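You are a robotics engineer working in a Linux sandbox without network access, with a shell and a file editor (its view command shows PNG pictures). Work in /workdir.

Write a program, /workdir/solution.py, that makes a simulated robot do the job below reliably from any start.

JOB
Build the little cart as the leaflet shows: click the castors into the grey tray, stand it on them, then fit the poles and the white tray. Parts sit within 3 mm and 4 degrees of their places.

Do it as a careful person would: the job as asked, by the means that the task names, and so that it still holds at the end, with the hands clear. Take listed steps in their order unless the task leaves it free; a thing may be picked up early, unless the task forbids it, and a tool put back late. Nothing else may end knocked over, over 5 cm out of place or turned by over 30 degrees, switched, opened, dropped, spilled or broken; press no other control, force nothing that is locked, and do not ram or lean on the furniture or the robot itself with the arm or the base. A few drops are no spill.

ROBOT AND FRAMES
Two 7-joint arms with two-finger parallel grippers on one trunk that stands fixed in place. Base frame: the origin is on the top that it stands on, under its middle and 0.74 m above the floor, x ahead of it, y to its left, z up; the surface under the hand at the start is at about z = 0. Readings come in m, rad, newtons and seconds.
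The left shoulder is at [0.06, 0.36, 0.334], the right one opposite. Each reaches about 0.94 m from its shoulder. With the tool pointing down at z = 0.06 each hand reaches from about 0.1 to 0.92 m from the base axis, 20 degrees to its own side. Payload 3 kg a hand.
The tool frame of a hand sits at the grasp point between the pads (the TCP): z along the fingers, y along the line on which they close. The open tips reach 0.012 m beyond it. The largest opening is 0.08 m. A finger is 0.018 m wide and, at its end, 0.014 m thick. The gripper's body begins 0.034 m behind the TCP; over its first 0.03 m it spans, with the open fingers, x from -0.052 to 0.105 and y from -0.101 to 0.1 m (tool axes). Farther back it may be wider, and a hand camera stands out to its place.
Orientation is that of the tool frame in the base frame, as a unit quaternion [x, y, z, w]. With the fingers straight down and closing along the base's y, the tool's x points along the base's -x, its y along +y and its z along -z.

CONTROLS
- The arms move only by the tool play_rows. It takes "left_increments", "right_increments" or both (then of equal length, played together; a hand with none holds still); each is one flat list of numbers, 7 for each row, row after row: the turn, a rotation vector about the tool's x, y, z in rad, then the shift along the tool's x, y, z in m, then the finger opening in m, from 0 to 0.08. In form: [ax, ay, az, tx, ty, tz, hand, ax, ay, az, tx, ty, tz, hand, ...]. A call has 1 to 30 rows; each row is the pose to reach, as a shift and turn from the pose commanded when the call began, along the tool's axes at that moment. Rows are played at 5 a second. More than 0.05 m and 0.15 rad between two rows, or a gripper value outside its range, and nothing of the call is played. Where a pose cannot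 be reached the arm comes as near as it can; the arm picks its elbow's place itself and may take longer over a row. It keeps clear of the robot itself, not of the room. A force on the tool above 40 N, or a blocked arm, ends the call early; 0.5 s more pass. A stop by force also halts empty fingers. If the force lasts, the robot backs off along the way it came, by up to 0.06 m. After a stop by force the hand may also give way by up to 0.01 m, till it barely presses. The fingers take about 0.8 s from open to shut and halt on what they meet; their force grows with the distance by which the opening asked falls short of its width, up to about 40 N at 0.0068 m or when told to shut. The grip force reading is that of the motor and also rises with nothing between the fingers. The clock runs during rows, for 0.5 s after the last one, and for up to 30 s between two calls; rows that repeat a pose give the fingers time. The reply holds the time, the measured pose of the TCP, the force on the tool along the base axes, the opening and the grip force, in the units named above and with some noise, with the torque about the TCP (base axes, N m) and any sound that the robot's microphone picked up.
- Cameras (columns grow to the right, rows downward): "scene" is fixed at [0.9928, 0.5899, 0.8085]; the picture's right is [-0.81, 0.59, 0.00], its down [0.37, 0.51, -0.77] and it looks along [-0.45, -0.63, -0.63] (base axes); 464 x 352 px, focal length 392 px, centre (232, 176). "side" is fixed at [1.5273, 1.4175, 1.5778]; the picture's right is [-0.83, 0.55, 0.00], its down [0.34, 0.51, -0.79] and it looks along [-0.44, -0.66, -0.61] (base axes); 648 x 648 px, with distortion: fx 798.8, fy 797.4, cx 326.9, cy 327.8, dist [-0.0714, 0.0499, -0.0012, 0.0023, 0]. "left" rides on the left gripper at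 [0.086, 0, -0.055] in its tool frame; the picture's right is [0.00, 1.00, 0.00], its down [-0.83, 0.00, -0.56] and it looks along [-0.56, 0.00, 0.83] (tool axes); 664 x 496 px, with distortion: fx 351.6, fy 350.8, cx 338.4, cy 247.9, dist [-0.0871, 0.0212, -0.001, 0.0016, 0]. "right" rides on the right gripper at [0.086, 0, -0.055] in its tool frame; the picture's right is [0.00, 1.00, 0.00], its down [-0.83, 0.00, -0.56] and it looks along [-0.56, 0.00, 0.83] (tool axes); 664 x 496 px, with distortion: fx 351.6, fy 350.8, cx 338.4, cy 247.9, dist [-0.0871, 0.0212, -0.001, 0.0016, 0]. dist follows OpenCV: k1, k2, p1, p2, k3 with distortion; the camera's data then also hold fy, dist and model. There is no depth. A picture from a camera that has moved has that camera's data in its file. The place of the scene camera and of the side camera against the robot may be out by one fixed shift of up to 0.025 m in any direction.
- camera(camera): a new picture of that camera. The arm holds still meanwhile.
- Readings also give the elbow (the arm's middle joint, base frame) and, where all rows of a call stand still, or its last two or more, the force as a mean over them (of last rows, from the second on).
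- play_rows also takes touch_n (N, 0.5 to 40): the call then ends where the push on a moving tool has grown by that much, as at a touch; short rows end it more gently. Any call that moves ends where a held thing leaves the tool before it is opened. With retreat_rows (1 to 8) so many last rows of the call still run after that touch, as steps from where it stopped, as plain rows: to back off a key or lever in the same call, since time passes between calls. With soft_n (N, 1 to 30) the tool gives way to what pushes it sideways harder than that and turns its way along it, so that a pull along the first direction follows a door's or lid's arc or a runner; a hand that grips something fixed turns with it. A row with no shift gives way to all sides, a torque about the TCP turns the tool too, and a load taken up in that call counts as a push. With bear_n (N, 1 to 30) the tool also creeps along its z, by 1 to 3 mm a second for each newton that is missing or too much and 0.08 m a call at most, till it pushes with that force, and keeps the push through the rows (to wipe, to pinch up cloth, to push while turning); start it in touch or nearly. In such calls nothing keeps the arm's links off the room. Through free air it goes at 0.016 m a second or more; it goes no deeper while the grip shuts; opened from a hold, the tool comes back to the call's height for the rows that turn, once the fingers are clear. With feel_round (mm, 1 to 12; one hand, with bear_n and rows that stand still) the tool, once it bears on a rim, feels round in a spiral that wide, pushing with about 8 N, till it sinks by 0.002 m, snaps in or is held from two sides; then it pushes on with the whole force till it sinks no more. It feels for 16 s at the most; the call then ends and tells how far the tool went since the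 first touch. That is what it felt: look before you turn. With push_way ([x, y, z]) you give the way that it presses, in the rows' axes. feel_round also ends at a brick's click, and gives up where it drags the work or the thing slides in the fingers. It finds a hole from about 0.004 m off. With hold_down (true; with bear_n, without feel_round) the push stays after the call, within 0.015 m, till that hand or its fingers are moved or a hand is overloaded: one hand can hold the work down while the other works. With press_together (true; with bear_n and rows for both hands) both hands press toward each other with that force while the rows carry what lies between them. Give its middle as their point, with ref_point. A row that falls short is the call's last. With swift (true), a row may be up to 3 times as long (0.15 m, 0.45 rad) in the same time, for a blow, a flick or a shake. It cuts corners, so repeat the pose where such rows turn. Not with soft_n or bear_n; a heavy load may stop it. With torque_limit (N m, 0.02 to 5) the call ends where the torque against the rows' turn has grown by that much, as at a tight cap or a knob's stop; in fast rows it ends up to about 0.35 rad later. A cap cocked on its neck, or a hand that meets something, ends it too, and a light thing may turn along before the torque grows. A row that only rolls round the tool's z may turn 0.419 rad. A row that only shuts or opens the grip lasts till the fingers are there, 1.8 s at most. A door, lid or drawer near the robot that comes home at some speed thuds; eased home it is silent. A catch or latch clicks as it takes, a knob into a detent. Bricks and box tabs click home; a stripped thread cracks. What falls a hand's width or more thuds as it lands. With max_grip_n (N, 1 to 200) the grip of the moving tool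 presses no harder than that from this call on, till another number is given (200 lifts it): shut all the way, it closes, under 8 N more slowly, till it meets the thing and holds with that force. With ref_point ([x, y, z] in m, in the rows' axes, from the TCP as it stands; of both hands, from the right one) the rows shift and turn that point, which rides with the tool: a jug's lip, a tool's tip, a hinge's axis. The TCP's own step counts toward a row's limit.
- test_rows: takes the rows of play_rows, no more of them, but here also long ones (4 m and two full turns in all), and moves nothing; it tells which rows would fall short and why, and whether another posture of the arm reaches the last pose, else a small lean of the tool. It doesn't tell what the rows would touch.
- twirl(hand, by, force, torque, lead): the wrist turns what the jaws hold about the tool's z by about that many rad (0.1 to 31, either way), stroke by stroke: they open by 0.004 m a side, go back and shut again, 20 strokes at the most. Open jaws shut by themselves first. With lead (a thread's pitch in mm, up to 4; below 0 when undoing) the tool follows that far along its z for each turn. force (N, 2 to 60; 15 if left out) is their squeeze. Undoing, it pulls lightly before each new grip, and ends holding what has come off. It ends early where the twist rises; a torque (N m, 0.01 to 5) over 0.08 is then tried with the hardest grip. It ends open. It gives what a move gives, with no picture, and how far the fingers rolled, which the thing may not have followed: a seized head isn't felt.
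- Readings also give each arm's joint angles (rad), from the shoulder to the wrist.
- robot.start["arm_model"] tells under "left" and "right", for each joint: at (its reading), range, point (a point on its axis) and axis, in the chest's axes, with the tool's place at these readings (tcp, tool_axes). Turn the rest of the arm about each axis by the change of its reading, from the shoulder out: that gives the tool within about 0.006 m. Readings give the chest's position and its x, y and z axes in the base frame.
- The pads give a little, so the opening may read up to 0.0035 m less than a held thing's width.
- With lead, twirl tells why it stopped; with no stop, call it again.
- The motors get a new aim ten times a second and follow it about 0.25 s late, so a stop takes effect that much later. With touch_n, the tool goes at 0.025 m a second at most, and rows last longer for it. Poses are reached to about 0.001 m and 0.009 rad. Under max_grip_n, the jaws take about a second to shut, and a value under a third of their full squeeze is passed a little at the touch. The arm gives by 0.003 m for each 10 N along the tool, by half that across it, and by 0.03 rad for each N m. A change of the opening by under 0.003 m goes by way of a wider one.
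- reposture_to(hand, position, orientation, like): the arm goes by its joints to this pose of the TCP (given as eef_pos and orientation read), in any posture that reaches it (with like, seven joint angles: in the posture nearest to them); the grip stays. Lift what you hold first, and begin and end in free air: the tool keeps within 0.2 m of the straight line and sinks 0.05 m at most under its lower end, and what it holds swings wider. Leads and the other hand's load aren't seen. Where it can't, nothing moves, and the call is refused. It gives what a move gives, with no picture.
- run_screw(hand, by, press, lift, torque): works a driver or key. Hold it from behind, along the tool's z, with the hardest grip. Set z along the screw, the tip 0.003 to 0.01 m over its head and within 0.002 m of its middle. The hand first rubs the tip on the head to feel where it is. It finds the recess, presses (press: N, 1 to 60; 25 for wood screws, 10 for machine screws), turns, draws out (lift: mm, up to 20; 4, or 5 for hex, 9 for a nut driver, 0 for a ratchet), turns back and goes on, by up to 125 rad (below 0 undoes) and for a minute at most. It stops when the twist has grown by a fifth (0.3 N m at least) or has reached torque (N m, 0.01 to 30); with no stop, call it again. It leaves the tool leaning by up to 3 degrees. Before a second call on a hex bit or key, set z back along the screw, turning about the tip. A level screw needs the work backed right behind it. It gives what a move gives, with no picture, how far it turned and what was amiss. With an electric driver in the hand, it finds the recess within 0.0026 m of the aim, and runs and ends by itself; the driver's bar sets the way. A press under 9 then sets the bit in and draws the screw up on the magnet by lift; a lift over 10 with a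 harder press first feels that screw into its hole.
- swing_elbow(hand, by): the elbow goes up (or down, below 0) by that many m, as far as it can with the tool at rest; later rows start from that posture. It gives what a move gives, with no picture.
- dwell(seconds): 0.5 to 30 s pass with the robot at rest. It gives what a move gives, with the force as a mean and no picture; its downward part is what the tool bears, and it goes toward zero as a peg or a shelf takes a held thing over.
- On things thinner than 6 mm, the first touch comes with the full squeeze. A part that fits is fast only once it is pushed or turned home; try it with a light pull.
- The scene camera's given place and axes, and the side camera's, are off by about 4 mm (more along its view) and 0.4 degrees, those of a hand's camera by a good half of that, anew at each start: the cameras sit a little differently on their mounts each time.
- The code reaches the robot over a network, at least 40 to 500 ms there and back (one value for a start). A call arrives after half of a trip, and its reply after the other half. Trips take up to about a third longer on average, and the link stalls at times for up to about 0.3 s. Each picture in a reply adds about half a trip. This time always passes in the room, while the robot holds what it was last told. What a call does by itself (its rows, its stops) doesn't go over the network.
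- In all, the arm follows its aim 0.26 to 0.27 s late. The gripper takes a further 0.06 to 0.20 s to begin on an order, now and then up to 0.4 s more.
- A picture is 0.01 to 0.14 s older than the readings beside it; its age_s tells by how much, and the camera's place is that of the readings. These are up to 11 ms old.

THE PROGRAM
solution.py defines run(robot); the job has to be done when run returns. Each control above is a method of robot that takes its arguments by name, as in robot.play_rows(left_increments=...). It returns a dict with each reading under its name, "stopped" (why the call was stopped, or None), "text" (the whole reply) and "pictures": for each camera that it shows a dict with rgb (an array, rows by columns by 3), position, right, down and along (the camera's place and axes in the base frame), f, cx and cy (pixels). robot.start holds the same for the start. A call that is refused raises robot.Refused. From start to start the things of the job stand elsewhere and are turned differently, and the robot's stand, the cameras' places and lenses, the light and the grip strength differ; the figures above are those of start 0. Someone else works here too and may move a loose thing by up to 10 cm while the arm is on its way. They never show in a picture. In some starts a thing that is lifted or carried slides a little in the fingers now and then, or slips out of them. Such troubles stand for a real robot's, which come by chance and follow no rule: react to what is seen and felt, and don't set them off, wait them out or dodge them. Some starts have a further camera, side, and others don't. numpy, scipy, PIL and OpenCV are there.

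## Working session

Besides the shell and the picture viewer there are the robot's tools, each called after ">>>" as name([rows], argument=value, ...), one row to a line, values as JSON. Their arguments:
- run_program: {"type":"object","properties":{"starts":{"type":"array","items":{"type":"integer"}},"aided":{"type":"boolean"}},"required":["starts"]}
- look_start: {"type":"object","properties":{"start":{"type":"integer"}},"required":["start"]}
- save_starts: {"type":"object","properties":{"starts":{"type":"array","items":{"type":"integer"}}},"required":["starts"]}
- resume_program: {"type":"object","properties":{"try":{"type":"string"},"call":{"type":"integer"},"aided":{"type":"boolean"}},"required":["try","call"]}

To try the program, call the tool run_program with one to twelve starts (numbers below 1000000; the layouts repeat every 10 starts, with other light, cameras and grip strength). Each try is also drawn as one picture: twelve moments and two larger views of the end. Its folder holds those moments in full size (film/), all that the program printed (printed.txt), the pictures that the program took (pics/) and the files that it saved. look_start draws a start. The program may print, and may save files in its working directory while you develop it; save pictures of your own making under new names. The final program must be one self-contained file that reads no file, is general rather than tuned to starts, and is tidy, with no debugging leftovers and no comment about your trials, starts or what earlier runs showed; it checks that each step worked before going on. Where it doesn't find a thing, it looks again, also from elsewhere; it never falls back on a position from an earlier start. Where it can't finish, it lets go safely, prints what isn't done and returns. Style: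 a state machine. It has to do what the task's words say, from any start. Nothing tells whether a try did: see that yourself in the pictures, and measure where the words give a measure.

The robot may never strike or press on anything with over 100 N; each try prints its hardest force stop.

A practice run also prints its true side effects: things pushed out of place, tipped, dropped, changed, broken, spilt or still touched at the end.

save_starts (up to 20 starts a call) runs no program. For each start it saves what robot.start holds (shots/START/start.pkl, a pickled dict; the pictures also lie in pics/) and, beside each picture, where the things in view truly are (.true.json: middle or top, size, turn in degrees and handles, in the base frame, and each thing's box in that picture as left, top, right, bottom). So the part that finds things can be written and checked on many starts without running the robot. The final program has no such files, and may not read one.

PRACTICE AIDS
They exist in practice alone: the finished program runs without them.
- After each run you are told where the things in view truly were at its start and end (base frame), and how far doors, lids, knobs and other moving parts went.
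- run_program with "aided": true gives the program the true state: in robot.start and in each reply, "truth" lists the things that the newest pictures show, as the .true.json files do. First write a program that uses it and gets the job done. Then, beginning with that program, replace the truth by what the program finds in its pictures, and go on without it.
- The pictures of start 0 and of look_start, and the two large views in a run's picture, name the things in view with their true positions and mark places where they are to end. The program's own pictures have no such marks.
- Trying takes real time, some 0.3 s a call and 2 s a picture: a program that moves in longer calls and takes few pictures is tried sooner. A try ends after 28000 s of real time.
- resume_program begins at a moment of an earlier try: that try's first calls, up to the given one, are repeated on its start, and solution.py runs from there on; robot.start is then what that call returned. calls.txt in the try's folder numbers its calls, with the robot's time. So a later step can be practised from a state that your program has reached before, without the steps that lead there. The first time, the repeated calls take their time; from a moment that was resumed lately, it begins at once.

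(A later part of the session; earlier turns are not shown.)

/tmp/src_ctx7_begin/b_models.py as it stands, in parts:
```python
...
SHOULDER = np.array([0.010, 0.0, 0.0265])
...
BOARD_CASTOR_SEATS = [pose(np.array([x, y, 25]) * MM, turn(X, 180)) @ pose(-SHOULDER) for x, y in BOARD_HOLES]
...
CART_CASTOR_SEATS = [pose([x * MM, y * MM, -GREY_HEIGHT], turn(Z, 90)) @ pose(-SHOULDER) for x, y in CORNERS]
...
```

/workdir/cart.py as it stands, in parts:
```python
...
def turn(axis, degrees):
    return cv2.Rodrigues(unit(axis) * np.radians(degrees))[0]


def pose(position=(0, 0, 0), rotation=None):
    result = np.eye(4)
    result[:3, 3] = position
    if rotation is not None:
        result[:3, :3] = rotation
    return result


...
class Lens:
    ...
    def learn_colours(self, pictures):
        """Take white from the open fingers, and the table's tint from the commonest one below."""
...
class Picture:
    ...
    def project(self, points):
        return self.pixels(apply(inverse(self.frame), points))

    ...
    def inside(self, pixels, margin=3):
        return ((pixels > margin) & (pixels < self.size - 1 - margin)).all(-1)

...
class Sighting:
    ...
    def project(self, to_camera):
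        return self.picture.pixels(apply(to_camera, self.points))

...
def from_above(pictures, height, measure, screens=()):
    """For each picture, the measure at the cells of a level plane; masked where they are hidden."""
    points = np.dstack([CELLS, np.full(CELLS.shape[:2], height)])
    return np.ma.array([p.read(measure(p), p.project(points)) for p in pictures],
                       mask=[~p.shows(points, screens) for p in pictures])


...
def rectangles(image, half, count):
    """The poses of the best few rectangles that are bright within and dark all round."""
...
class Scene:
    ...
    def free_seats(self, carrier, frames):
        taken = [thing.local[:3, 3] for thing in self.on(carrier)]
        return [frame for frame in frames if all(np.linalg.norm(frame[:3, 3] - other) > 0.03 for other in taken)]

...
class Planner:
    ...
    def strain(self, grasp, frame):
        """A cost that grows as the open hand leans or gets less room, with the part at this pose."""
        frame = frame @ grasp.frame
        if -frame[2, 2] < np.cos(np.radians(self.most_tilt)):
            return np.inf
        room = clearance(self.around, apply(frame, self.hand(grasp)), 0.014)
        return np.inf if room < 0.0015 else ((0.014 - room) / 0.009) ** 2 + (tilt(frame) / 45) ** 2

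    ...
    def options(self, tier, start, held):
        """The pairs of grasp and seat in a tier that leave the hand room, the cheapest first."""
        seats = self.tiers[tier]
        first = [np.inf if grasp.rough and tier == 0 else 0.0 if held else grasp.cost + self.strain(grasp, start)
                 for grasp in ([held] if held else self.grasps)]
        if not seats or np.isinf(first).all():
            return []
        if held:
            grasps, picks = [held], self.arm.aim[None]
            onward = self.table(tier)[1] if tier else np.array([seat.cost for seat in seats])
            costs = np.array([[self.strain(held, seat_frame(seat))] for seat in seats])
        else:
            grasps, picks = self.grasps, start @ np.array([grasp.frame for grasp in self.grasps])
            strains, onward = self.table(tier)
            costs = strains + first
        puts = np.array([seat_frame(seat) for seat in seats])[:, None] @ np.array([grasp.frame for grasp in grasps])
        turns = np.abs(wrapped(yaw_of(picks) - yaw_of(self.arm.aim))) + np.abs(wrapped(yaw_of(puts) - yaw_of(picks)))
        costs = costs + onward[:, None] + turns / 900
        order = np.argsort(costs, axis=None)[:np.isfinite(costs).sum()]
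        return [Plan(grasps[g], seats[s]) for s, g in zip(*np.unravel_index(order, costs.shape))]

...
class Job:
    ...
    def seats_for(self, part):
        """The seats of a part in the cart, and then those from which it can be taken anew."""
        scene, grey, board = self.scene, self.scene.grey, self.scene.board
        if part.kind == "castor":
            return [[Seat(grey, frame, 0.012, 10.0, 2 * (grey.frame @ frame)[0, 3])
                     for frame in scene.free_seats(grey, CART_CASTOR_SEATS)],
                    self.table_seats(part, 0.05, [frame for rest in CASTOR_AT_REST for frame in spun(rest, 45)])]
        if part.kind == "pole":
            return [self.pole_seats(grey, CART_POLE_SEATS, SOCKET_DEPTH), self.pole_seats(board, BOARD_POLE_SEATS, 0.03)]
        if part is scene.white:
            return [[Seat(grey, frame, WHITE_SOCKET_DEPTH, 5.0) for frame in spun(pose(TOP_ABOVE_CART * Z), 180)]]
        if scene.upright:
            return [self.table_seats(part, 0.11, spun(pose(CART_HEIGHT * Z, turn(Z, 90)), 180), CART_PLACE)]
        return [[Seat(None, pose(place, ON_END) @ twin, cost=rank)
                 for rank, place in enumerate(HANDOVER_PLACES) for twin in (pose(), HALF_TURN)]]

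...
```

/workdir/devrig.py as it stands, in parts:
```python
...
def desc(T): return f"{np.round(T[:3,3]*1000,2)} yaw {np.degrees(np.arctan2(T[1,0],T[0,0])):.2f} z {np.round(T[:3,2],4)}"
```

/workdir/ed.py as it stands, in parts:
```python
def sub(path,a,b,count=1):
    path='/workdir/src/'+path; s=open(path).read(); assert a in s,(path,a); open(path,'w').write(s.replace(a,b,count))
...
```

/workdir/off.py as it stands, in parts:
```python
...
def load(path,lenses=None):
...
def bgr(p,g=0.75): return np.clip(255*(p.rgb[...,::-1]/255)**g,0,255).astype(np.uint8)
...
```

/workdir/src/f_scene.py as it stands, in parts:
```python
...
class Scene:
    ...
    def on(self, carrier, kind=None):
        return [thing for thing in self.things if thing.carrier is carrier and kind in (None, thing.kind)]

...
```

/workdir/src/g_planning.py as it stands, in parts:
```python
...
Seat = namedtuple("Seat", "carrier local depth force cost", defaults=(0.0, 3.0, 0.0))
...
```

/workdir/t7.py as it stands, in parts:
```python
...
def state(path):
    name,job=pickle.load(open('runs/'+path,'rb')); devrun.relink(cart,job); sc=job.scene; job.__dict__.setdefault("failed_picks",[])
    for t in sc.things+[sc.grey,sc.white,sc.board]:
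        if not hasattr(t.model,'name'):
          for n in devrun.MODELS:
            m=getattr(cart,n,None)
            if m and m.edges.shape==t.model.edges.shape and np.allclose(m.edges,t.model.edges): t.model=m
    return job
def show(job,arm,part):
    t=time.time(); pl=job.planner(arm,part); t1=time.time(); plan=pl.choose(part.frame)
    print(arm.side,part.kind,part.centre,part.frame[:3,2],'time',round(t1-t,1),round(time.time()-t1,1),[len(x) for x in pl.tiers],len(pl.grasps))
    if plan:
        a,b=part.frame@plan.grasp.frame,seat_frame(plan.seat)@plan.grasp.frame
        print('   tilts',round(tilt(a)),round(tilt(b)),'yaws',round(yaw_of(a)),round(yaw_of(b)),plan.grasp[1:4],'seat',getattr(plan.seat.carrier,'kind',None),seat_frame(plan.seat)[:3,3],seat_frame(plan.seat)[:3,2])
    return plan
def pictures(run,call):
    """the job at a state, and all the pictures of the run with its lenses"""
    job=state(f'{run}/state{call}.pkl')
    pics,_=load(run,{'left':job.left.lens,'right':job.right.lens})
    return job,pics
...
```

```bash
cd /workdir && nproc && free -g | head -2 && cat ed.py && python - <<'EOF'
from ed import *
sub(H,'''            return [[Seat(grey, frame, 0.012, 10.0, 2 * (grey.frame @ frame)[0, 3])
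                     for frame in scene.free_seats(grey, CART_CASTOR_SEATS)],
''','''            return [[Seat(grey, frame, 0.012, 10.0, 4 * (grey.frame @ frame)[:2, 3].sum())
                     for frame in scene.free_seats(grey, CART_CASTOR_SEATS)],
                    [Seat(board, frame @ pose(SHOULDER, turn(Z, yaw)) @ pose(-SHOULDER), 0.011, 5.0)
                     for frame in scene.free_seats(board, BOARD_CASTOR_SEATS) for yaw in range(0, 360, 30)],
''')
sub(G,'''        first = [np.inf if grasp.rough and tier == 0 else 0.0 if held else grasp.cost + self.strain(grasp, start)
                 for grasp in ([held] if held else self.grasps)]
''','''        exact = tier < len(self.tiers) - 1
        first = [np.inf if grasp.rough and exact else 0.0 if held else grasp.cost + self.strain(grasp, start)
                 for grasp in ([held] if held else self.grasps)]
''')
EOF
cat > t29.py <<'EOF'
from t7 import *
for r in sys.argv[1:]:
    job=state(r); job.scene.unknown=[]
    for part in job.scene.on(None,'castor'): show(job,job.right,part)
EOF
for s in 028_start5/state90.pkl 028_start3/state142.pkl 028_start6/state118.pkl; do python t29.py $s > /tmp/o_$(dirname $s).txt 2>&1 & sleep 1; done; wait; cat /tmp/o_028*; cat src/c_pictures.py src/d_search.py
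```

```text
2
               total        used        free      shared  buff/cache   available
Mem:               3           0           3           0           0           3
def sub(path,a,b,count=1):
    path='/workdir/src/'+path; s=open(path).read(); assert a in s,(path,a); open(path,'w').write(s.replace(a,b,count))
def between(path,a,b,new):
    path='/workdir/src/'+path; s=open(path).read(); i=s.index(a); j=s.index(b,i) if b else len(s); open(path,'w').write(s[:i]+new+s[j:])
A,B,C,D,E,F,G,H='a_geometry.py b_models.py c_pictures.py d_search.py e_arms.py f_scene.py g_planning.py h_job.py'.split()
right castor [ 0.5423 -0.6095  0.0195] [ 0.5558 -0.8266  0.0881] time 0.4 42.7 [1, 48, 224] 526
   tilts 5 5 yaws -56 180 (0.056, 0.036, 0.3) seat None [ 0.64   -0.55    0.0225] [-0.9962  0.      0.0872]
right castor [ 0.6929 -0.4161  0.0198] [-0.0046 -0.9944  0.1055] time 0.2 42.1 [1, 48, 223] 526
   tilts 4 5 yaws 90 0 (0.044, 0.036, 1.0) seat None [ 0.64   -0.55    0.0225] [-0.9962  0.      0.0872]
right castor [ 0.3711 -0.6102  0.0189] [-0.7246 -0.681   0.106 ] time 0.5 44.7 [1, 48, 224] 526
   tilts 26 25 yaws 43 0 (0.044, 0.036, 1.0) seat None [ 0.22   -0.55    0.0225] [-0.9962  0.      0.0872]
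# ---------------------------------------------------------------------------- pictures

# Tints are log(red / green) and log(blue / green), counted from white.
WOOD = np.array([0.21, -0.30])
RED = np.array([0.60, -0.10])


class Lens:
    """What is learnt about one hand camera: how it sits on its mount, and its colours."""

    def __init__(self):
        self.correction = np.eye(4)
        self.white = None
        self.table = None

    def learn_colours(self, pictures):
        """Take white from the open fingers, and the table's tint from the commonest one below."""
        shanks = [(0.0105, 0.0565 * side, -0.02) for side in (-1, 1)]
        self.white = np.median([p.read(p.colours, p.project(apply(p.tool, shanks))) for p in pictures], (0, 1))
        spots = np.array(list(itertools.product(np.arange(0.3, 0.7, 0.01), np.arange(-0.6, 0.5, 0.01), [0.0])))
        tints = np.vstack([p.read(p.tint, p.project(spots[p.shows(spots)])) for p in pictures])
        tints = tints[(np.linalg.norm(tints, axis=1) > 0.12) & (tints @ WOOD < 0.5 * WOOD @ WOOD)]
        if len(tints) < 100:
            raise Trouble("the table top does not show")
        self.table = np.median(tints, 0)


class Picture:
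    """One picture of a hand camera, with the solids of the robot and of the hand's load that block its view."""

    def __init__(self, data, lens, tool_pose, robot=(), load=()):
        self.lens, self.tool, self.robot, self.load = lens, tool_pose, robot, load
        self.rgb = data["rgb"].astype(np.float32)
        left, _, right = np.linalg.svd(np.column_stack([data["right"], data["down"], data["along"]]))
        self.given = pose(data["position"], left @ right)
        self.focal = np.array([data["f"], data.get("fy", data["f"])], float)
        self.centre = np.array([data["cx"], data["cy"]], float) - 0.5
        self.dist = np.array(data.get("dist", np.zeros(5)), float)
        self.size = np.array(self.rgb.shape[1::-1])
        self.smooth = cv2.GaussianBlur(self.rgb, (0, 0), 0.7)
        logs = np.log(self.smooth + 6)
        self.colours = np.dstack([logs[..., ::2] - logs[..., 1:2], logs.mean(-1)])

    @property
    def tint(self):
        return self.colours[..., :2] - self.lens.white[:2]

    def share_of(self, tint):
        """How far each pixel is on the way from white to this tint, from 0 to 1."""
        return np.clip(self.tint @ (tint / (tint @ tint)), 0, 1).astype(np.float32)

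    @property
    def frame(self):
        return self.given @ self.lens.correction

    @property
    def eye(self):
        return self.frame[:3, 3]

    def pixels(self, local):
        """Where points given in the camera's own frame show."""
        depth = np.maximum(local[..., 2], 1e-3)
        x, y = np.clip(local[..., 0] / depth, -2, 2), np.clip(local[..., 1] / depth, -2, 2)
        k1, k2, p1, p2, k3 = self.dist
        r2 = x * x + y * y
        radial = 1 + r2 * (k1 + r2 * (k2 + r2 * k3))
        bent = np.stack([x * radial + 2 * p1 * x * y + p2 * (r2 + 2 * x * x),
                         y * radial + p1 * (r2 + 2 * y * y) + 2 * p2 * x * y], -1)
        return np.where((local[..., 2] > 0.01)[..., None], bent * self.focal + self.centre, -1e3)

    def project(self, points):
        return self.pixels(apply(inverse(self.frame), points))

    def rays(self, pixels):
        """The directions in which these pixels look."""
        plain = ((pixels - self.centre) / self.focal).reshape(-1, 1, 2)
        plain = cv2.undistortPoints(plain, np.eye(3), self.dist).reshape(pixels.shape)
        return np.insert(plain, 2, 1.0, -1) @ self.frame[:3, :3].T

    def inside(self, pixels, margin=3):
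        return ((pixels > margin) & (pixels < self.size - 1 - margin)).all(-1)

    def shows(self, points, screens=()):
        """Which points are in the picture and behind neither the robot, its load nor the given solids."""
        shown = self.inside(self.project(points))
        for solids, grown in ((self.robot, 2 * MM), (self.load, MM), (screens, -0.5 * MM)):
            shown[shown] = ~hidden(solids, self.eye, points[shown], grown)
        return shown

    def of_the_load(self):
        """The same picture, for a look at what the hand holds."""
        twin = copy.copy(self)
        twin.load = ()
        return twin

    @staticmethod
    def read(image, pixels):
        flat = pixels.reshape(-1, 2).astype(np.float32)
        count = len(flat)
        flat = np.vstack([flat, np.zeros((256 - count % 256, 2), np.float32)]).reshape(-1, 256, 2)
        values = cv2.remap(image, flat, None, cv2.INTER_LINEAR, borderMode=cv2.BORDER_REPLICATE)
        return values.reshape(-1, *image.shape[2:])[:count].reshape(pixels.shape[:-1] + image.shape[2:])

    def step_across(self, pixels, normals, shades, reach):
        """Look along the normals for the step in colour that best matches each edge point.

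        Returns how far out it lies, in pixels, and how strong it is.
        """
        far = np.ceil(2.5 * reach.max(initial=1.0)) + 1.5
        offsets = np.arange(-far, far + 0.1, 0.5)
        spots = pixels[:, None] + offsets[:, None] * normals[:, None]
        along = normals[:, None, ::-1] * (1, -1)
        colours = sum(self.read(self.smooth, spots + k * along) for k in (-1, 0, 1)) / 3
        change = colours[:, 2:] - colours[:, :-2]
        level = colours.mean((1, 2))[:, None] + 25
        bright = change.mean(-1)
        tint = np.linalg.norm(change - bright[..., None], axis=-1)
        wanted = np.where(shades[:, None] * bright >= 0, np.abs(bright), 0)
        strength = np.hypot(wanted, 1.5 * tint) / level
        before, middle, after = strength[:, :-2], strength[:, 1:-1], strength[:, 2:]
        places = offsets[2:-2]
        merit = np.where((middle >= before) & (middle > after), np.sqrt(middle), 0)
        best = (merit * np.exp(-0.5 * (places / reach[:, None]) ** 2)).argmax(1)
        rows = np.arange(len(pixels))
        before, middle, after = before[rows, best], middle[rows, best], after[rows, best]
        fine = np.clip(0.25 * (before - after) / np.minimum(before - 2 * middle + after, -1e-6), -0.25, 0.25)
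        return places[best] + fine, middle * (merit[rows, best] > 0)


class Sighting:
    """The edges of a model matched to one picture."""

    def __init__(self, picture, model, to_camera, within=0.0, screens=()):
        self.picture = picture
        edges = model.seen_from(inverse(to_camera)[:3, 3])
        edges = edges[picture.shows(apply(picture.frame @ to_camera, edges[:, :3]), screens)]
        self.points = edges[:, :3]
        pixels = self.project(to_camera)
        tangents, outward = (picture.pixels(apply(to_camera, self.points + 0.1 * MM * edges[:, k:k + 3])) - pixels
                             for k in (3, 6))
        normals = unit(tangents)[:, ::-1] * (1, -1)
        self.normals = normals * np.where((normals * outward).sum(1) < 0, -1, 1)[:, None]
        scale = picture.focal[0] / apply(to_camera, self.points)[:, 2]
        self.reach, self.tolerance = np.clip(within * scale, 1.0, 20.0), np.maximum(0.45 * MM * scale, 1.0)
        self.lengths = np.minimum(np.linalg.norm(tangents, axis=1) / (0.1 * MM * scale), 1.0)
        self.offsets, self.strengths = picture.step_across(pixels, self.normals, edges[:, 9], self.reach)
        self.targets = (pixels * self.normals).sum(1) + self.offsets
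        self.weights = self.lengths * np.clip(self.strengths / 0.05, 0, 1)

    def project(self, to_camera):
        return self.picture.pixels(apply(to_camera, self.points))

    def misses(self, to_camera):
        return (self.project(to_camera) * self.normals).sum(1) - self.targets

    def agreeing(self):
        return (np.abs(self.offsets) < self.tolerance) * np.clip(self.strengths / 0.03, 0, 1)


def adjust(views, to_camera, sigmas, spread, screens=()):
    """Find the values that lay the models' edges on those of the pictures.

    views lists (picture, model); to_camera(values, k) is the model's pose in the camera of
    view k; sigmas is the scatter expected of each value, and spread how far an edge may lie
    from its place at first.  Returns the values and the sightings at them.
    """
    sigmas = np.array(sigmas, float)
    values = np.zeros(len(sigmas))
    nudges = np.eye(len(sigmas)) * 1e-5

    def sight(within):
        return [Sighting(picture, model, to_camera(values, k), within, screens)
                for k, (picture, model) in enumerate(views)]

    for within in [spread, *np.geomspace(spread, 0.0004, 2 + int(np.log(spread / 0.0004) / 0.5)), 0.0]:
        sightings = sight(within)

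        def misses(at):
            return np.concatenate([s.misses(to_camera(at, k)) for k, s in enumerate(sightings)])

        miss = misses(values)
        slopes = np.column_stack([(misses(values + nudge) - miss) / 1e-5 for nudge in nudges])
        trust = np.concatenate([s.weights for s in sightings]) * 0.25
        reach = np.concatenate([s.reach for s in sightings])
        step = np.zeros(len(sigmas))
        for _ in range(5):
            weights = trust / (1 + ((miss + slopes @ step) / (0.5 * reach)) ** 2) ** 2
            weighted = slopes.T * weights
            step = -np.linalg.solve(weighted @ slopes + np.diag(sigmas ** -2), weighted @ miss + values / sigmas ** 2)
        values = values + step
    return values, sight(0.0)


def support(sightings):
    """The share of the edges in view that lie on an edge of the picture."""
    return float(sum(s.lengths @ s.agreeing() for s in sightings) / max(sum(s.lengths.sum() for s in sightings), 32))


# How far a thing may lie from where it is expected: along three axes, then about them (rad).
FLAT = (0.02, 0.02, 0.001, 0.002, 0.002, 0.1)
IN_A_HOLE = (0.002, 0.002, 0.001, 0.05, 0.05, 0.1)
NEAR = (0.003, 0.003, 0.003, 0.05, 0.05, 0.05)
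IN_HAND = (0.004, 0.001, 0.004, 0.04, 0.08, 0.05)
TILTED = (0.005, 0.005, 0.01, 0.08, 0.08, 0.05)
FREE = (0.02, 0.02, 0.02, 0.2, 0.2, 0.2)


def fit(model, guess, pictures, sigmas=FREE, spread=0.005, screens=(), pivot=None):
    """The pose near the guess at which the model matches the pictures, and its support.

    The sigmas count in the frame of the pivot, which is the guess itself unless given.
    """
    pivot = guess if pivot is None else pivot
    starts, local = [inverse(picture.frame) @ pivot for picture in pictures], inverse(pivot) @ guess
    values, sightings = adjust([(picture, model) for picture in pictures], lambda v, k: starts[k] @ twist(v) @ local,
                               sigmas, spread, screens)
    return pivot @ twist(values) @ local, support(sightings)


def calibrate(lens, pictures, model, guess):
    """Correct the camera's seat on its mount from views of one tray from several sides."""
    starts = [inverse(picture.given) @ guess for picture in pictures]
    before = inverse(lens.correction)
    values, sightings = adjust([(picture, model) for picture in pictures],
                               lambda v, k: twist(v[:6]) @ before @ starts[k] @ twist(v[6:]),
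                               (0.003,) * 3 + (0.005,) * 3 + FLAT, 0.006)
    lens.correction = inverse(twist(values[:6]) @ before)
    return guess @ twist(values[6:]), support(sightings)


# --------------------------------------------------------------------------- searching

CELL = 0.004
CELLS = np.dstack(np.meshgrid(np.arange(0.1, 0.9, CELL), np.arange(-0.85, 0.75, CELL), indexing="ij"))


def from_above(pictures, height, measure, screens=()):
    """For each picture, the measure at the cells of a level plane; masked where they are hidden."""
    points = np.dstack([CELLS, np.full(CELLS.shape[:2], height)])
    return np.ma.array([p.read(measure(p), p.project(points)) for p in pictures],
                       mask=[~p.shows(points, screens) for p in pictures])


def tablelike(picture):
    return picture.share_of(picture.lens.table)


def woodlike(picture):
    return picture.share_of(WOOD)


def plasticlike(picture):
    return 1 - np.maximum(tablelike(picture), woodlike(picture))


def covered(pictures, points):
    """Whether neither wood nor table shows at these points in any picture."""
    return all(p.read(plasticlike(p), p.project(points)).mean() > 0.25 for p in pictures if p.shows(points).all())


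def rectangles(image, half, count):
    """The poses of the best few rectangles that are bright within and dark all round."""
    reach = int((np.hypot(*half) + 0.03) / CELL)
    spots = np.dstack(np.mgrid[-reach:reach + 1, -reach:reach + 1]) * CELL
    yaws, scores = np.arange(0, 180, 4), []
    for yaw in yaws:
        beyond = (np.abs(spots @ turn(Z, yaw)[:2, :2]) - half).max(-1)
        within, around = (beyond < 0) * (1 + 2.0 * (beyond > -0.02)), (beyond > 0) & (beyond < 0.02)
        scores.append(cv2.filter2D(image, -1, within / within.sum() - around / around.sum()))
    best, found = np.max(scores, 0), []
    for _ in range(count):
        cell = np.unravel_index(best.argmax(), best.shape)
        found.append(pose([*CELLS[cell], 0], turn(Z, yaws[np.argmax(scores, 0)[cell]])))
        best[np.linalg.norm(CELLS - CELLS[cell], axis=-1) < 0.12] = -1
    return found


def search(model, pictures, measure, height, half, stances):
    """Find a thing with a rectangular outline at this height that stands in one of the stances."""
    image = from_above(pictures, height, measure).mean(0).filled(0.3).astype(np.float32)
    fits = [fit(model, spot @ stance, pictures, FLAT, 0.01) for spot in rectangles(image, half, 3) for stance in stances]
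    return max(fits, key=lambda found: found[1])


def paints_in(picture, around, screens):
    """How much better than its surroundings each pixel near a point matches each of a castor's paints."""
    red = np.clip((picture.tint[..., 0] - 0.3) / 0.15, 0, 1)
    plastic = np.clip(2 * plasticlike(picture) - 0.5, 0, 1) * (1 - red)
    level = picture.colours[..., 2]
    patch = around + np.array(list(itertools.product(np.arange(-0.06, 0.06, 0.002), repeat=2))) @ picture.frame.T[:2, :3]
    pixels, open_to_view = picture.project(patch), picture.shows(patch, screens)
    own = pixels[open_to_view & (np.linalg.norm(patch - around, axis=1) < 0.028)]
    levels = picture.read(level, own)[picture.read(plastic, own) > 0.5]
    light = np.clip((level - np.percentile(levels if len(levels) else level, 90) + 0.75) / 0.35, 0, 1)
    paints = 2 * np.dstack([plastic * (1 - light), plastic * light - 3 * red, plastic, red]).astype(np.float32) - 1
    beside = pixels[open_to_view & (np.linalg.norm(patch - around, axis=1) > 0.04)]
    paints -= (picture.read(paints, beside) + 1).clip(0).sum(0) / max(2 * len(beside), 1)
    for pixel in pixels[~open_to_view].astype(int):
        cv2.circle(paints, tuple(pixel), 4, (0, 0, 0, 0), -1)
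    return paints


def castor_likeness(rotations, centres, views):
    """How well castors at these poses match the colours of the pictures; 1 at best."""
    points, normals, kinds = CASTOR_PAINT[:, :3], CASTOR_PAINT[:, 3:6], CASTOR_PAINT[:, 6].astype(int)
    total = 0
    for picture, paints in views:
        eyes = np.einsum("fij,fi->fj", rotations, picture.eye - centres)[:, None]
        facing = np.maximum(unit(eyes)[:, 0] @ normals.T, 0)
        facing[:, kinds >= 2] *= ~HOOD.hides(eyes, points[kinds >= 2])
        facing[:, kinds == 1] *= ~TAB.hides(eyes, points[kinds == 1], 1.5 * MM)
        pixels = picture.project(points @ rotations.transpose(0, 2, 1) + centres[:, None])
        total += (picture.read(paints, pixels)[:, np.arange(len(kinds)), kinds] * facing).sum(1) / facing.sum(1)
    return total / len(views)


def locate_castor(near, pictures, screens=()):
    """The pose of a castor that lies anyhow near a point, and how sure that is.

    Poses from all round climb toward a better match of colours; the best are fitted to the edges.
    """
    views = [(picture, paints_in(picture, near, screens)) for picture in pictures]
    random = np.random.default_rng(0)
    rotations = Rotation.from_quat(random.normal(size=(1500, 4))).as_matrix()
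    centres = near + random.normal(size=(1500, 3)) * (0.006, 0.006, 0.002)
    scores = castor_likeness(rotations, centres, views)
    for survivors, size in zip(np.geomspace(700, 6, 50).astype(int), np.geomspace(1, 0.25, 50)):
        count = max(survivors, 120)
        kept = np.resize(np.argsort(-scores)[:survivors], count)
        rotations, centres, scores = rotations[kept], centres[kept], scores[kept]
        turned = rotations @ Rotation.from_rotvec(random.normal(size=(count, 3)) * 0.2 * size).as_matrix()
        turned[random.random(count) < 0.1] *= (-1, -1, 1)
        moved = centres + random.normal(size=(count, 3)) * 0.004 * size
        tried = castor_likeness(turned, moved, views)
        better = tried > scores
        rotations[better], centres[better], scores[better] = turned[better], moved[better], tried[better]
    fits = [fit(CASTOR, pose(centres[k], rotations[k]), pictures, FREE, 0.002, screens) for k in np.argsort(-scores)[:4]]
    return max(fits, key=lambda f: f[1] + castor_likeness(f[0][None, :3, :3], f[0][None, :3, 3], views)[0])


def under(points, grid):
    """The values of a grid of cells under these points."""
    return Picture.read(grid.astype(np.float32), (points[..., 1::-1] - CELLS[0, 0, ::-1]) / CELL)


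def sharp_edges(picture, table, screens):
    """The sharp edges of plastic or metal that show over the table and beside the screens.

    Returns the rays to the ends of the straight ones, and for each pixel the doubled direction
    of its edge and whether plastic or metal shows there.
    """
    rays = picture.rays(np.dstack(np.meshgrid(*(np.arange(0.5, size + 1, 2) for size in picture.size))))
    ground = picture.eye - rays * picture.eye[2] / np.minimum(rays[..., 2:], -0.1)
    shown = under(ground, cv2.erode(table, np.ones((5, 5)))) > 0.9
    shown[shown] = picture.shows(ground[shown], grown(screens, 0.002))
    shown = shown.repeat(2, 0).repeat(2, 1)[:picture.size[1], :picture.size[0]]
    plastic = np.uint8(plasticlike(picture) > 0.5)
    fine, broad = (np.array([cv2.Sobel(image, -1, *order, scale=1 / 8) for order in ((1, 0), (0, 1))])
                   for image in (picture.colours, cv2.GaussianBlur(picture.colours, (0, 0), 2)))
    dx, dy = fine * np.clip(2 - 2.2 * (fine * broad).sum((0, 3)) / ((fine ** 2).sum((0, 3)) + 1e-9), 0, 1)[..., None]
    crests = cv2.Canny(np.int16(dx * 1000), np.int16(dy * 1000), 8, 16, L2gradient=True)
    crests *= shown * cv2.dilate(plastic, np.ones((7, 7)))
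    stretches = cv2.HoughLinesP(crests, 1, np.pi / 360, 25, minLineLength=30, maxLineGap=4)
    doubled = np.dstack([(dx ** 2 - dy ** 2).sum(-1), (2 * dx * dy).sum(-1)]) * (crests > 0)[..., None]
    doubled = 4 * cv2.GaussianBlur(doubled / (np.linalg.norm(doubled, axis=-1, keepdims=True) + 0.012 ** 2), (0, 0), 1.5)
    doubled /= np.maximum(np.linalg.norm(doubled, axis=-1, keepdims=True), 1)
    return [] if stretches is None else picture.rays(stretches.reshape(-1, 2, 2)), np.dstack([doubled, plastic * shown])


def pole_likeness(ends, views, count, floors=()):
    """In how many views rods between these pairs of ends show above the floors, with both flanks on edges."""
    points = ends[:, :1] + (ends[:, 1:] - ends[:, :1]) * np.linspace(0, 1, count)[:, None]
    total = 0
    for picture, edges in views:
        aside = np.cross(unit(ends[:, 1:] - ends[:, :1]), unit(ends.mean(1, keepdims=True) - picture.eye))
        pixels = picture.project(np.array([points + side * POLE_RADIUS * unit(aside) for side in (-1, 1)]))
        x, y = unit(pixels[0, :, -1] - pixels[0, :, 0]).T[..., None]
        found = picture.read(edges, pixels)
        agreeing = np.maximum(found[..., 0] * (y * y - x * x) - found[..., 1] * 2 * x * y, 0)
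        shown = picture.read(edges, pixels.mean(0))[..., 2] * np.minimum(2 * np.linalg.norm(aside, axis=-1), 1)
        for floor in floors:
            shown *= ~floor.hides(picture.eye, points)
        total = total + (shown * (agreeing.sum(0) / 6 + agreeing.min(0) * 2 / 3)).mean(1)
    return total


def locate_pole(pictures, table, screens, floors, solids):
    """The likeliest pose of a pole that stands, lies or leans on the solids, and in how many views it shows.

    Each straight edge is tried as a flank at all heights.  The best rods then climb toward
    poses in which they match better and rest on something.
    """
    found = [sharp_edges(picture, table, screens) for picture in pictures]
    views = [(picture, edges) for picture, (_, edges) in zip(pictures, found)]
    levels = np.array(list(itertools.product(np.arange(POLE_RADIUS, 0.26, 0.007), repeat=2)))[..., None]
    ground, seeds = heights(floors), []
    for picture, (stretches, _) in zip(pictures, found):
        for rays in stretches:
            flanks = picture.eye + rays * (levels - picture.eye[2]) / np.minimum(rays[:, 2:], -0.1)
            ends = np.vstack([flanks + side * POLE_RADIUS * unit(np.cross(*rays)) for side in (-1, 1)])
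            ends = ends[(np.linalg.norm(ends[:, 1] - ends[:, 0], axis=1) < POLE_LENGTH + 0.01)
                        & (ends[..., 2] > under(ends, ground)).all(1)]
            if len(ends):
                scores = pole_likeness(ends, views, 4)
                seeds.append((scores.max(), ends[scores.argmax()]))
    if not seeds:
        return pose(), 0.0

    def rods(centres, directions):
        return centres[:, None] + unit(directions)[:, None] * np.array([[-0.5], [0.5]]) * POLE_LENGTH

    def merit(ends):
        spine = ends[:, :1] + (ends[:, 1:] - ends[:, :1]) * np.linspace(0.04, 0.96, 24)[:, None]
        gaps = np.min([solid.distance(spine) for solid in solids], axis=(0, 2)) - POLE_RADIUS
        return pole_likeness(ends, views, 24, floors) * np.exp(-np.maximum(np.abs(gaps) - 0.002, 0) / 0.02)

    seeds = np.array([ends for _, ends in sorted(seeds, key=lambda seed: -seed[0])[:24]])
    along = unit(seeds[:, 1] - seeds[:, 0])
    ends = np.vstack([rods(seeds.mean(1) + slide * along, along) for slide in np.arange(-0.08, 0.081, 0.008)])
    scores, random = merit(ends), np.random.default_rng(0)
    for survivors, size in zip(np.geomspace(100, 4, 24).astype(int), np.geomspace(0.005, 0.001, 24)):
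        kept = np.resize(np.argsort(-scores)[:survivors], 100)
        ends, scores = ends[kept], scores[kept]
        tried = ends + random.normal(size=ends.shape) * size
        tried = rods(tried.mean(1), tried[:, 1] - tried[:, 0])
        merits = merit(tried)
        ends[merits > scores], scores = tried[merits > scores], np.maximum(scores, merits)
    first, last = ends[scores.argmax()]
    return pose((first + last) / 2, axes(last - first)), float(scores.max())


def table_top(pictures):
    """The cells that belong to the table, what stands on it included."""
    green = (from_above(pictures, 0.0, tablelike).mean(0).filled(0) > 0.6).astype(np.uint8)
    green = cv2.morphologyEx(green, cv2.MORPH_OPEN, np.ones((4, 4)))
    count, labels, sizes, _ = cv2.connectedComponentsWithStats(green)
    large = np.isin(labels, [k for k in range(1, count) if sizes[k, cv2.CC_STAT_AREA] * CELL ** 2 > 0.01])
    if not large.any():
        raise Trouble("the table top does not show")
    return cv2.fillConvexPoly(np.zeros_like(green), cv2.convexHull(cv2.findNonZero(large.astype(np.uint8))), 1)


def heights(floors):
    """How high each cell lies: on the table, or on the highest of these level slabs."""
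    result = np.zeros(CELLS.shape[:2])
    for floor in floors:
        within = floor.distance(np.dstack([CELLS, np.full(result.shape, floor.frame[2, 3])])) < 0
        result[within] = np.maximum(result[within], floor.bounds[1, 2])
    return result


def grown(solids, by):
    return [Solid(solid.frame, solid.half + by, solid.is_rod) for solid in solids]


def patches(layers, least_share, least_area):
    """The patches in which a measure is high in the mean of several pictures, as masks."""
    high = (np.ma.array(layers).mean(0).filled(0) > least_share).astype(np.uint8)
    count, labels = cv2.connectedComponents(cv2.morphologyEx(high, cv2.MORPH_OPEN, np.ones((3, 3))))
    return [labels == k for k in range(1, count) if (labels == k).sum() * CELL ** 2 > least_area]


def unexplained(pictures, table, ground, solids):
    """The patches where the table or the board is covered by something other than these solids, as lists of points."""
    points, layers = np.dstack([CELLS, ground + WHEEL_RADIUS]), []
    for p in pictures:
        behind = points + (points - p.eye) * WHEEL_RADIUS / (p.eye[2] - points[..., 2:])
        shown = under(behind, cv2.erode(table, np.ones((5, 5)))) > 0.9
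        shown[shown] = p.shows(behind[shown], grown(solids, 0.004))
        layers.append(np.ma.array(p.read(plasticlike(p), p.project(points)), mask=~shown))
    return [points[patch] for patch in patches(layers, 0.55, 0.0002)]


def dark_patches(pictures, floor, solids):
    """The patches where something much darker than a tray, or red, lies on its floor, as lists of points."""
    ground = heights([Solid(floor.frame, floor.half - (0.012, 0.012, 0))])
    points, layers = np.dstack([CELLS, ground + WHEEL_RADIUS]), []
    for p in pictures:
        shown = ground > 0
        shown[shown] = p.shows(points[shown], grown(solids, 0.004))
        level = p.colours[..., 2]
        usual = np.median(p.read(level, p.project(points[shown]))) if shown.sum() > 100 else -np.inf
        odd = np.maximum(np.clip((usual - 0.45 - level) / 0.3, 0, 1) * plasticlike(p), p.tint[..., 0] > 0.35)
        layers.append(np.ma.array(p.read(odd.astype(np.float32), p.project(points)), mask=~shown))
    return [points[patch] for patch in patches(layers, 0.45, 0.00015)]
```

```bash
cd /workdir && cat > t30.py <<'EOF'
from t7 import *
job,pics=pictures('028_start6',29)
for grp in (pics[:4],pics[4:8],pics[8:12]):
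    image = from_above(grp, 0.028, plasticlike).mean(0).filled(0.3).astype(np.float32)
    for spot in rectangles(image,TRAY_HALF,4):
        f,s=fit(GREY_BELLY_UP, spot@BELLY_UP, grp, FLAT, 0.01); print(desc(spot),'->',desc(f),round(s,2))
    print()
image = from_above(pics[:4], 0.028, plasticlike).mean(0).filled(0.3).astype(np.float32)
im=cv2.cvtColor((cv2.resize(image,None,fx=1.66,fy=1.66)*255).astype(np.uint8),cv2.COLOR_GRAY2BGR); im=cv2.copyMakeBorder(im,0,496-im.shape[0],0,664-im.shape[1],0)
ims=[bgr(p) for p in pics[:4]]+[im,im*0]
cv2.imwrite('v/a.png',np.vstack([np.hstack(ims[:3]),np.hstack(ims[3:])]))
EOF
python t30.py
```

```text
[500. -94.   0.] yaw 88.00 z [0. 0. 1.] -> [500.22 -93.57  -0.2 ] yaw 88.92 z [-0.  0. -1.] 0.41
[448. 242.   0.] yaw 8.00 z [0. 0. 1.] -> [448.16 240.45   0.51] yaw 9.09 z [-0.  0. -1.] 0.36
[796. 362.   0.] yaw 88.00 z [0. 0. 1.] -> [805.06 362.76  -0.02] yaw 85.16 z [-0.  0. -1.] 0.2
[ 792. -454.    0.] yaw 88.00 z [0. 0. 1.] -> [ 798.09 -456.42    0.02] yaw 86.47 z [-0. -0. -1.] 0.23

[500. -94.   0.] yaw 88.00 z [0. 0. 1.] -> [500.   -93.53  -0.24] yaw 88.87 z [-0.  0. -1.] 0.41
[448. 242.   0.] yaw 8.00 z [0. 0. 1.] -> [448.27 240.75   0.5 ] yaw 9.11 z [-0.  0. -1.] 0.37
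[796. 366.   0.] yaw 92.00 z [0. 0. 1.] -> [805.71 363.71   0.04] yaw 89.89 z [ 0. -0. -1.] 0.28
[ 792. -454.    0.] yaw 88.00 z [0. 0. 1.] -> [ 798.15 -456.73    0.01] yaw 86.25 z [ 0. -0. -1.] 0.23

[500. -94.   0.] yaw 88.00 z [0. 0. 1.] -> [498.28 -94.79  -0.14] yaw 90.15 z [ 0. -0. -1.] 0.58
[444. 238.   0.] yaw 8.00 z [0. 0. 1.] -> [448.4  239.78   0.44] yaw 9.02 z [ 0.  0. -1.] 0.44
[268. 586.   0.] yaw 0.00 z [0. 0. 1.] -> [265.29 590.68   0.04] yaw -0.64 z [-0. -0. -1.] 0.23
[ 264. -774.    0.] yaw 0.00 z [0. 0. 1.] -> [ 264.57 -775.68    0.02] yaw -1.41 z [-0. -0. -1.] 0.18
```

View /workdir/v/a.png

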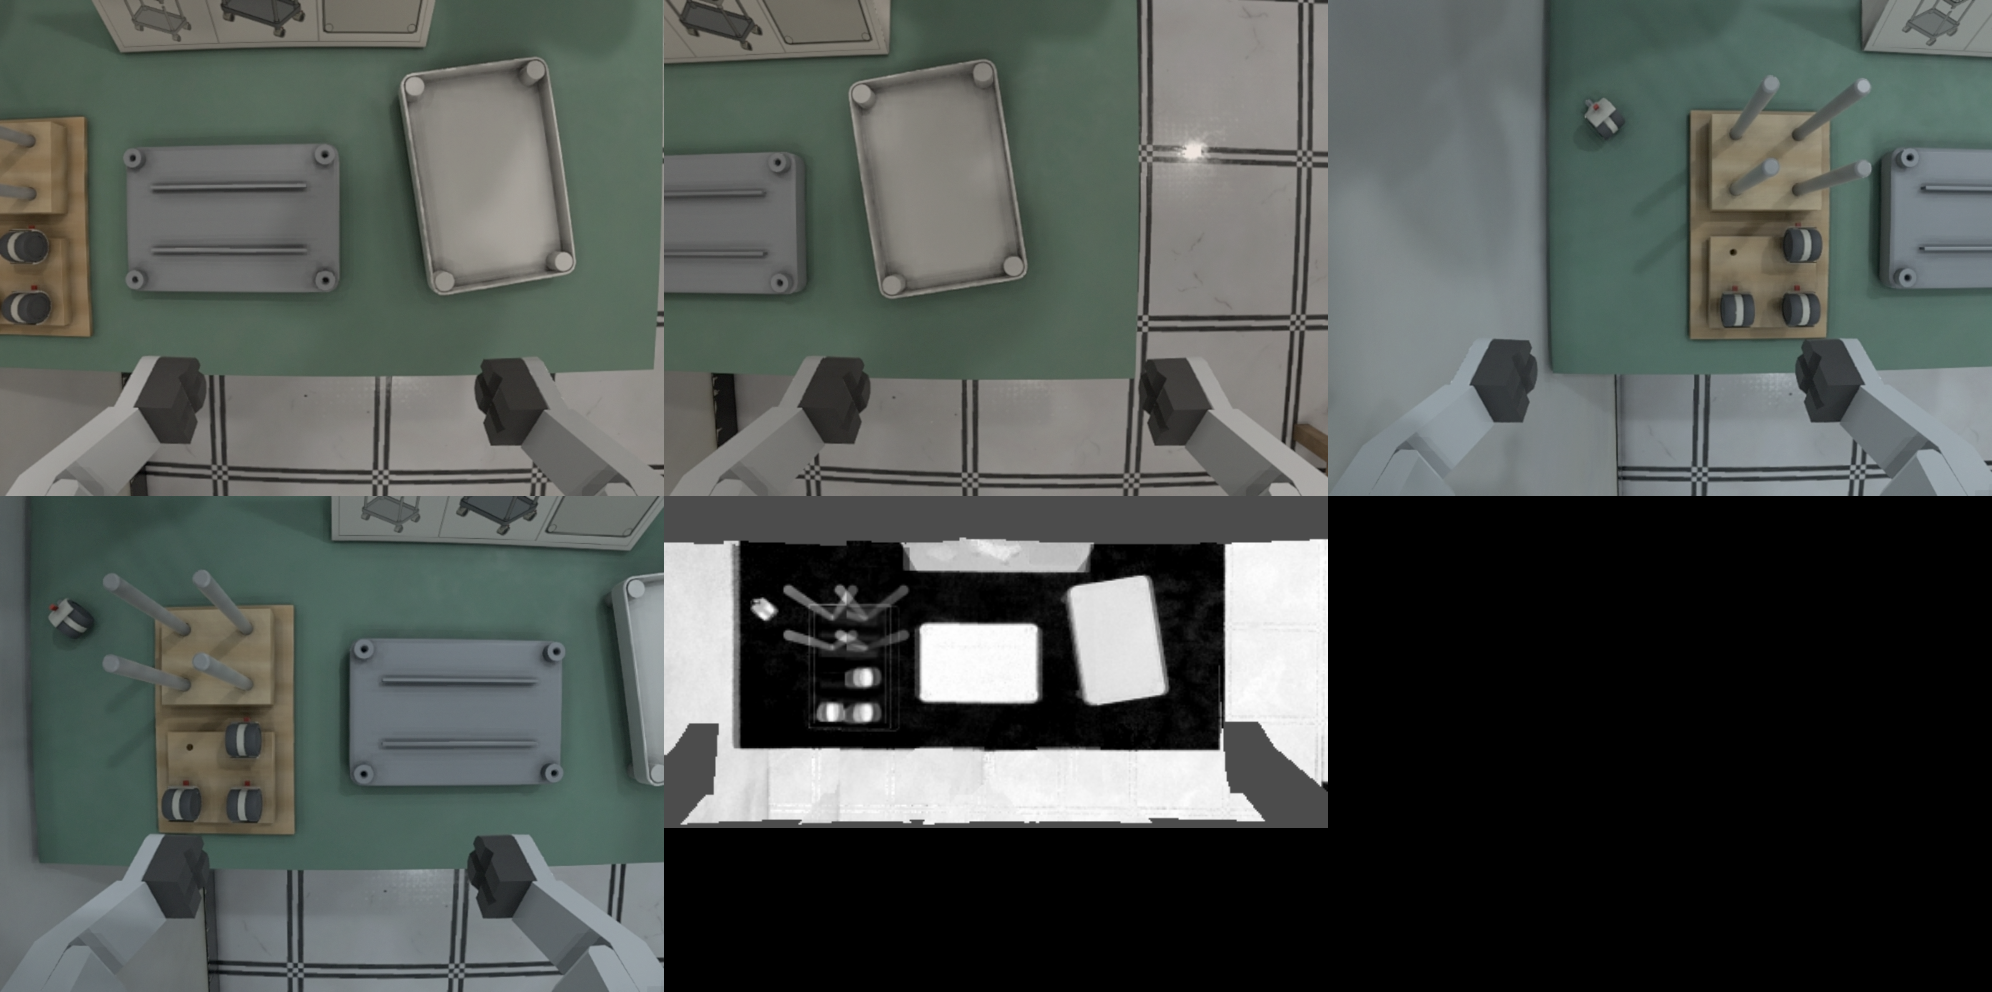

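```bash
cd /workdir && cat > t30.py <<'EOF'
from t7 import *
for run in '027_start0 021_start1 026_start2 028_start3 027_start4 028_start5 028_start6 028_start7'.split():
    pics,L=load(run); grp=pics[:4]; del pics
    for h in L: L[h].learn_colours([p for p in grp if p.hand==h])
    print(run)
    for name,model,meas,h,half,st in (('grey',GREY_BELLY_UP,plasticlike,0.028,TRAY_HALF,[BELLY_UP]),('white',WHITE_UPRIGHT,plasticlike,WHITE_HEIGHT,TRAY_HALF,[pose(WHITE_HEIGHT*Z)]),('board',BOARD,woodlike,0.009,(0.155,0.095),(pose(),HALF_TURN))):
        image = from_above(grp, h, meas).mean(0).filled(0.3).astype(np.float32); out=''
        for spot in rectangles(image,half,2 if name!='board' else 1):
          for s in st:
            f,sh=fit(model, spot@s, grp, FLAT, 0.01); one=[round(fit(model,spot@s,[p],FLAT,0.01)[1],2) for p in grp if p.inside(p.project(spot[:3,3]),60)]
            out+=f' | y {spot[1,3]:.2f} all {sh:.2f} {one}'
        print('  ',name,out)
EOF
python t30.py
```

```text
027_start0
   grey  | y -0.07 all 0.85 [0.95, 0.96, 0.95] | y 0.26 all 0.37 [0.46, 0.43]
   white  | y -0.07 all 0.47 [0.49, 0.52, 0.55] | y 0.26 all 0.73 [0.68, 0.69]
   board  | y -0.40 all 0.70 [0.81, 0.79] | y -0.40 all 0.44 [0.48, 0.5]
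021_start1
   grey  | y -0.09 all 0.84 [0.94, 0.94] | y 0.30 all 0.42 [0.38, 0.4]
   white  | y -0.09 all 0.52 [0.72, 0.5] | y 0.30 all 0.86 [0.92, 0.95]
   board  | y -0.41 all 0.75 [0.86, 0.8] | y -0.41 all 0.40 [0.5, 0.36]
026_start2
   grey  | y -0.06 all 0.74 [0.78, 0.96, 0.92] | y 0.25 all 0.39 [0.34, 0.43]
   white  | y -0.06 all 0.46 [0.45, 0.44, 0.6] | y 0.24 all 0.83 [0.76, 0.85]
   board  | y -0.40 all 0.64 [0.73, 0.73] | y -0.40 all 0.47 [0.52, 0.53]
028_start3
   grey  | y -0.09 all 0.59 [0.94, 0.96] | y 0.27 all 0.46 [0.51, 0.45]
   white  | y -0.09 all 0.40 [0.52, 0.52] | y 0.27 all 0.78 [0.81, 0.84]
   board  | y -0.41 all 0.66 [0.84, 0.82] | y -0.41 all 0.42 [0.5, 0.49]
027_start4
   grey  | y -0.08 all 0.74 [0.96, 0.92] | y 0.33 all 0.37 [0.4, 0.37]
   white  | y -0.08 all 0.44 [0.55, 0.49] | y 0.33 all 0.89 [0.92, 0.91]
   board  | y -0.40 all 0.70 [0.72, 0.73] | y -0.40 all 0.52 [0.56, 0.43]
028_start5
   grey  | y -0.08 all 0.61 [0.98, 0.98, 0.95] | y 0.30 all 0.46 [0.37, 0.54]
   white  | y -0.08 all 0.49 [0.6, 0.54] | y 0.30 all 0.92 [0.97, 0.98]
   board  | y -0.40 all 0.79 [0.85, 0.86] | y -0.40 all 0.50 [0.53, 0.48]
028_start6
   grey  | y -0.09 all 0.41 [0.95, 0.96] | y 0.24 all 0.36 [0.44, 0.44]
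   white  | y -0.09 all 0.37 [0.49, 0.61] | y 0.24 all 0.74 [0.7, 0.92]
   board  | y -0.41 all 0.67 [0.79, 0.77] | y -0.41 all 0.48 [0.52, 0.56]
028_start7
   grey  | y -0.13 all 0.74 [0.93, 0.95] | y 0.21 all 0.39 [0.4, 0.46]
   white  | y -0.13 all 0.47 [0.62, 0.65] | y 0.21 all 0.84 [0.87, 0.9]
   board  | y -0.45 all 0.70 [0.86, 0.81] | y -0.45 all 0.51 [0.65, 0.42]
```

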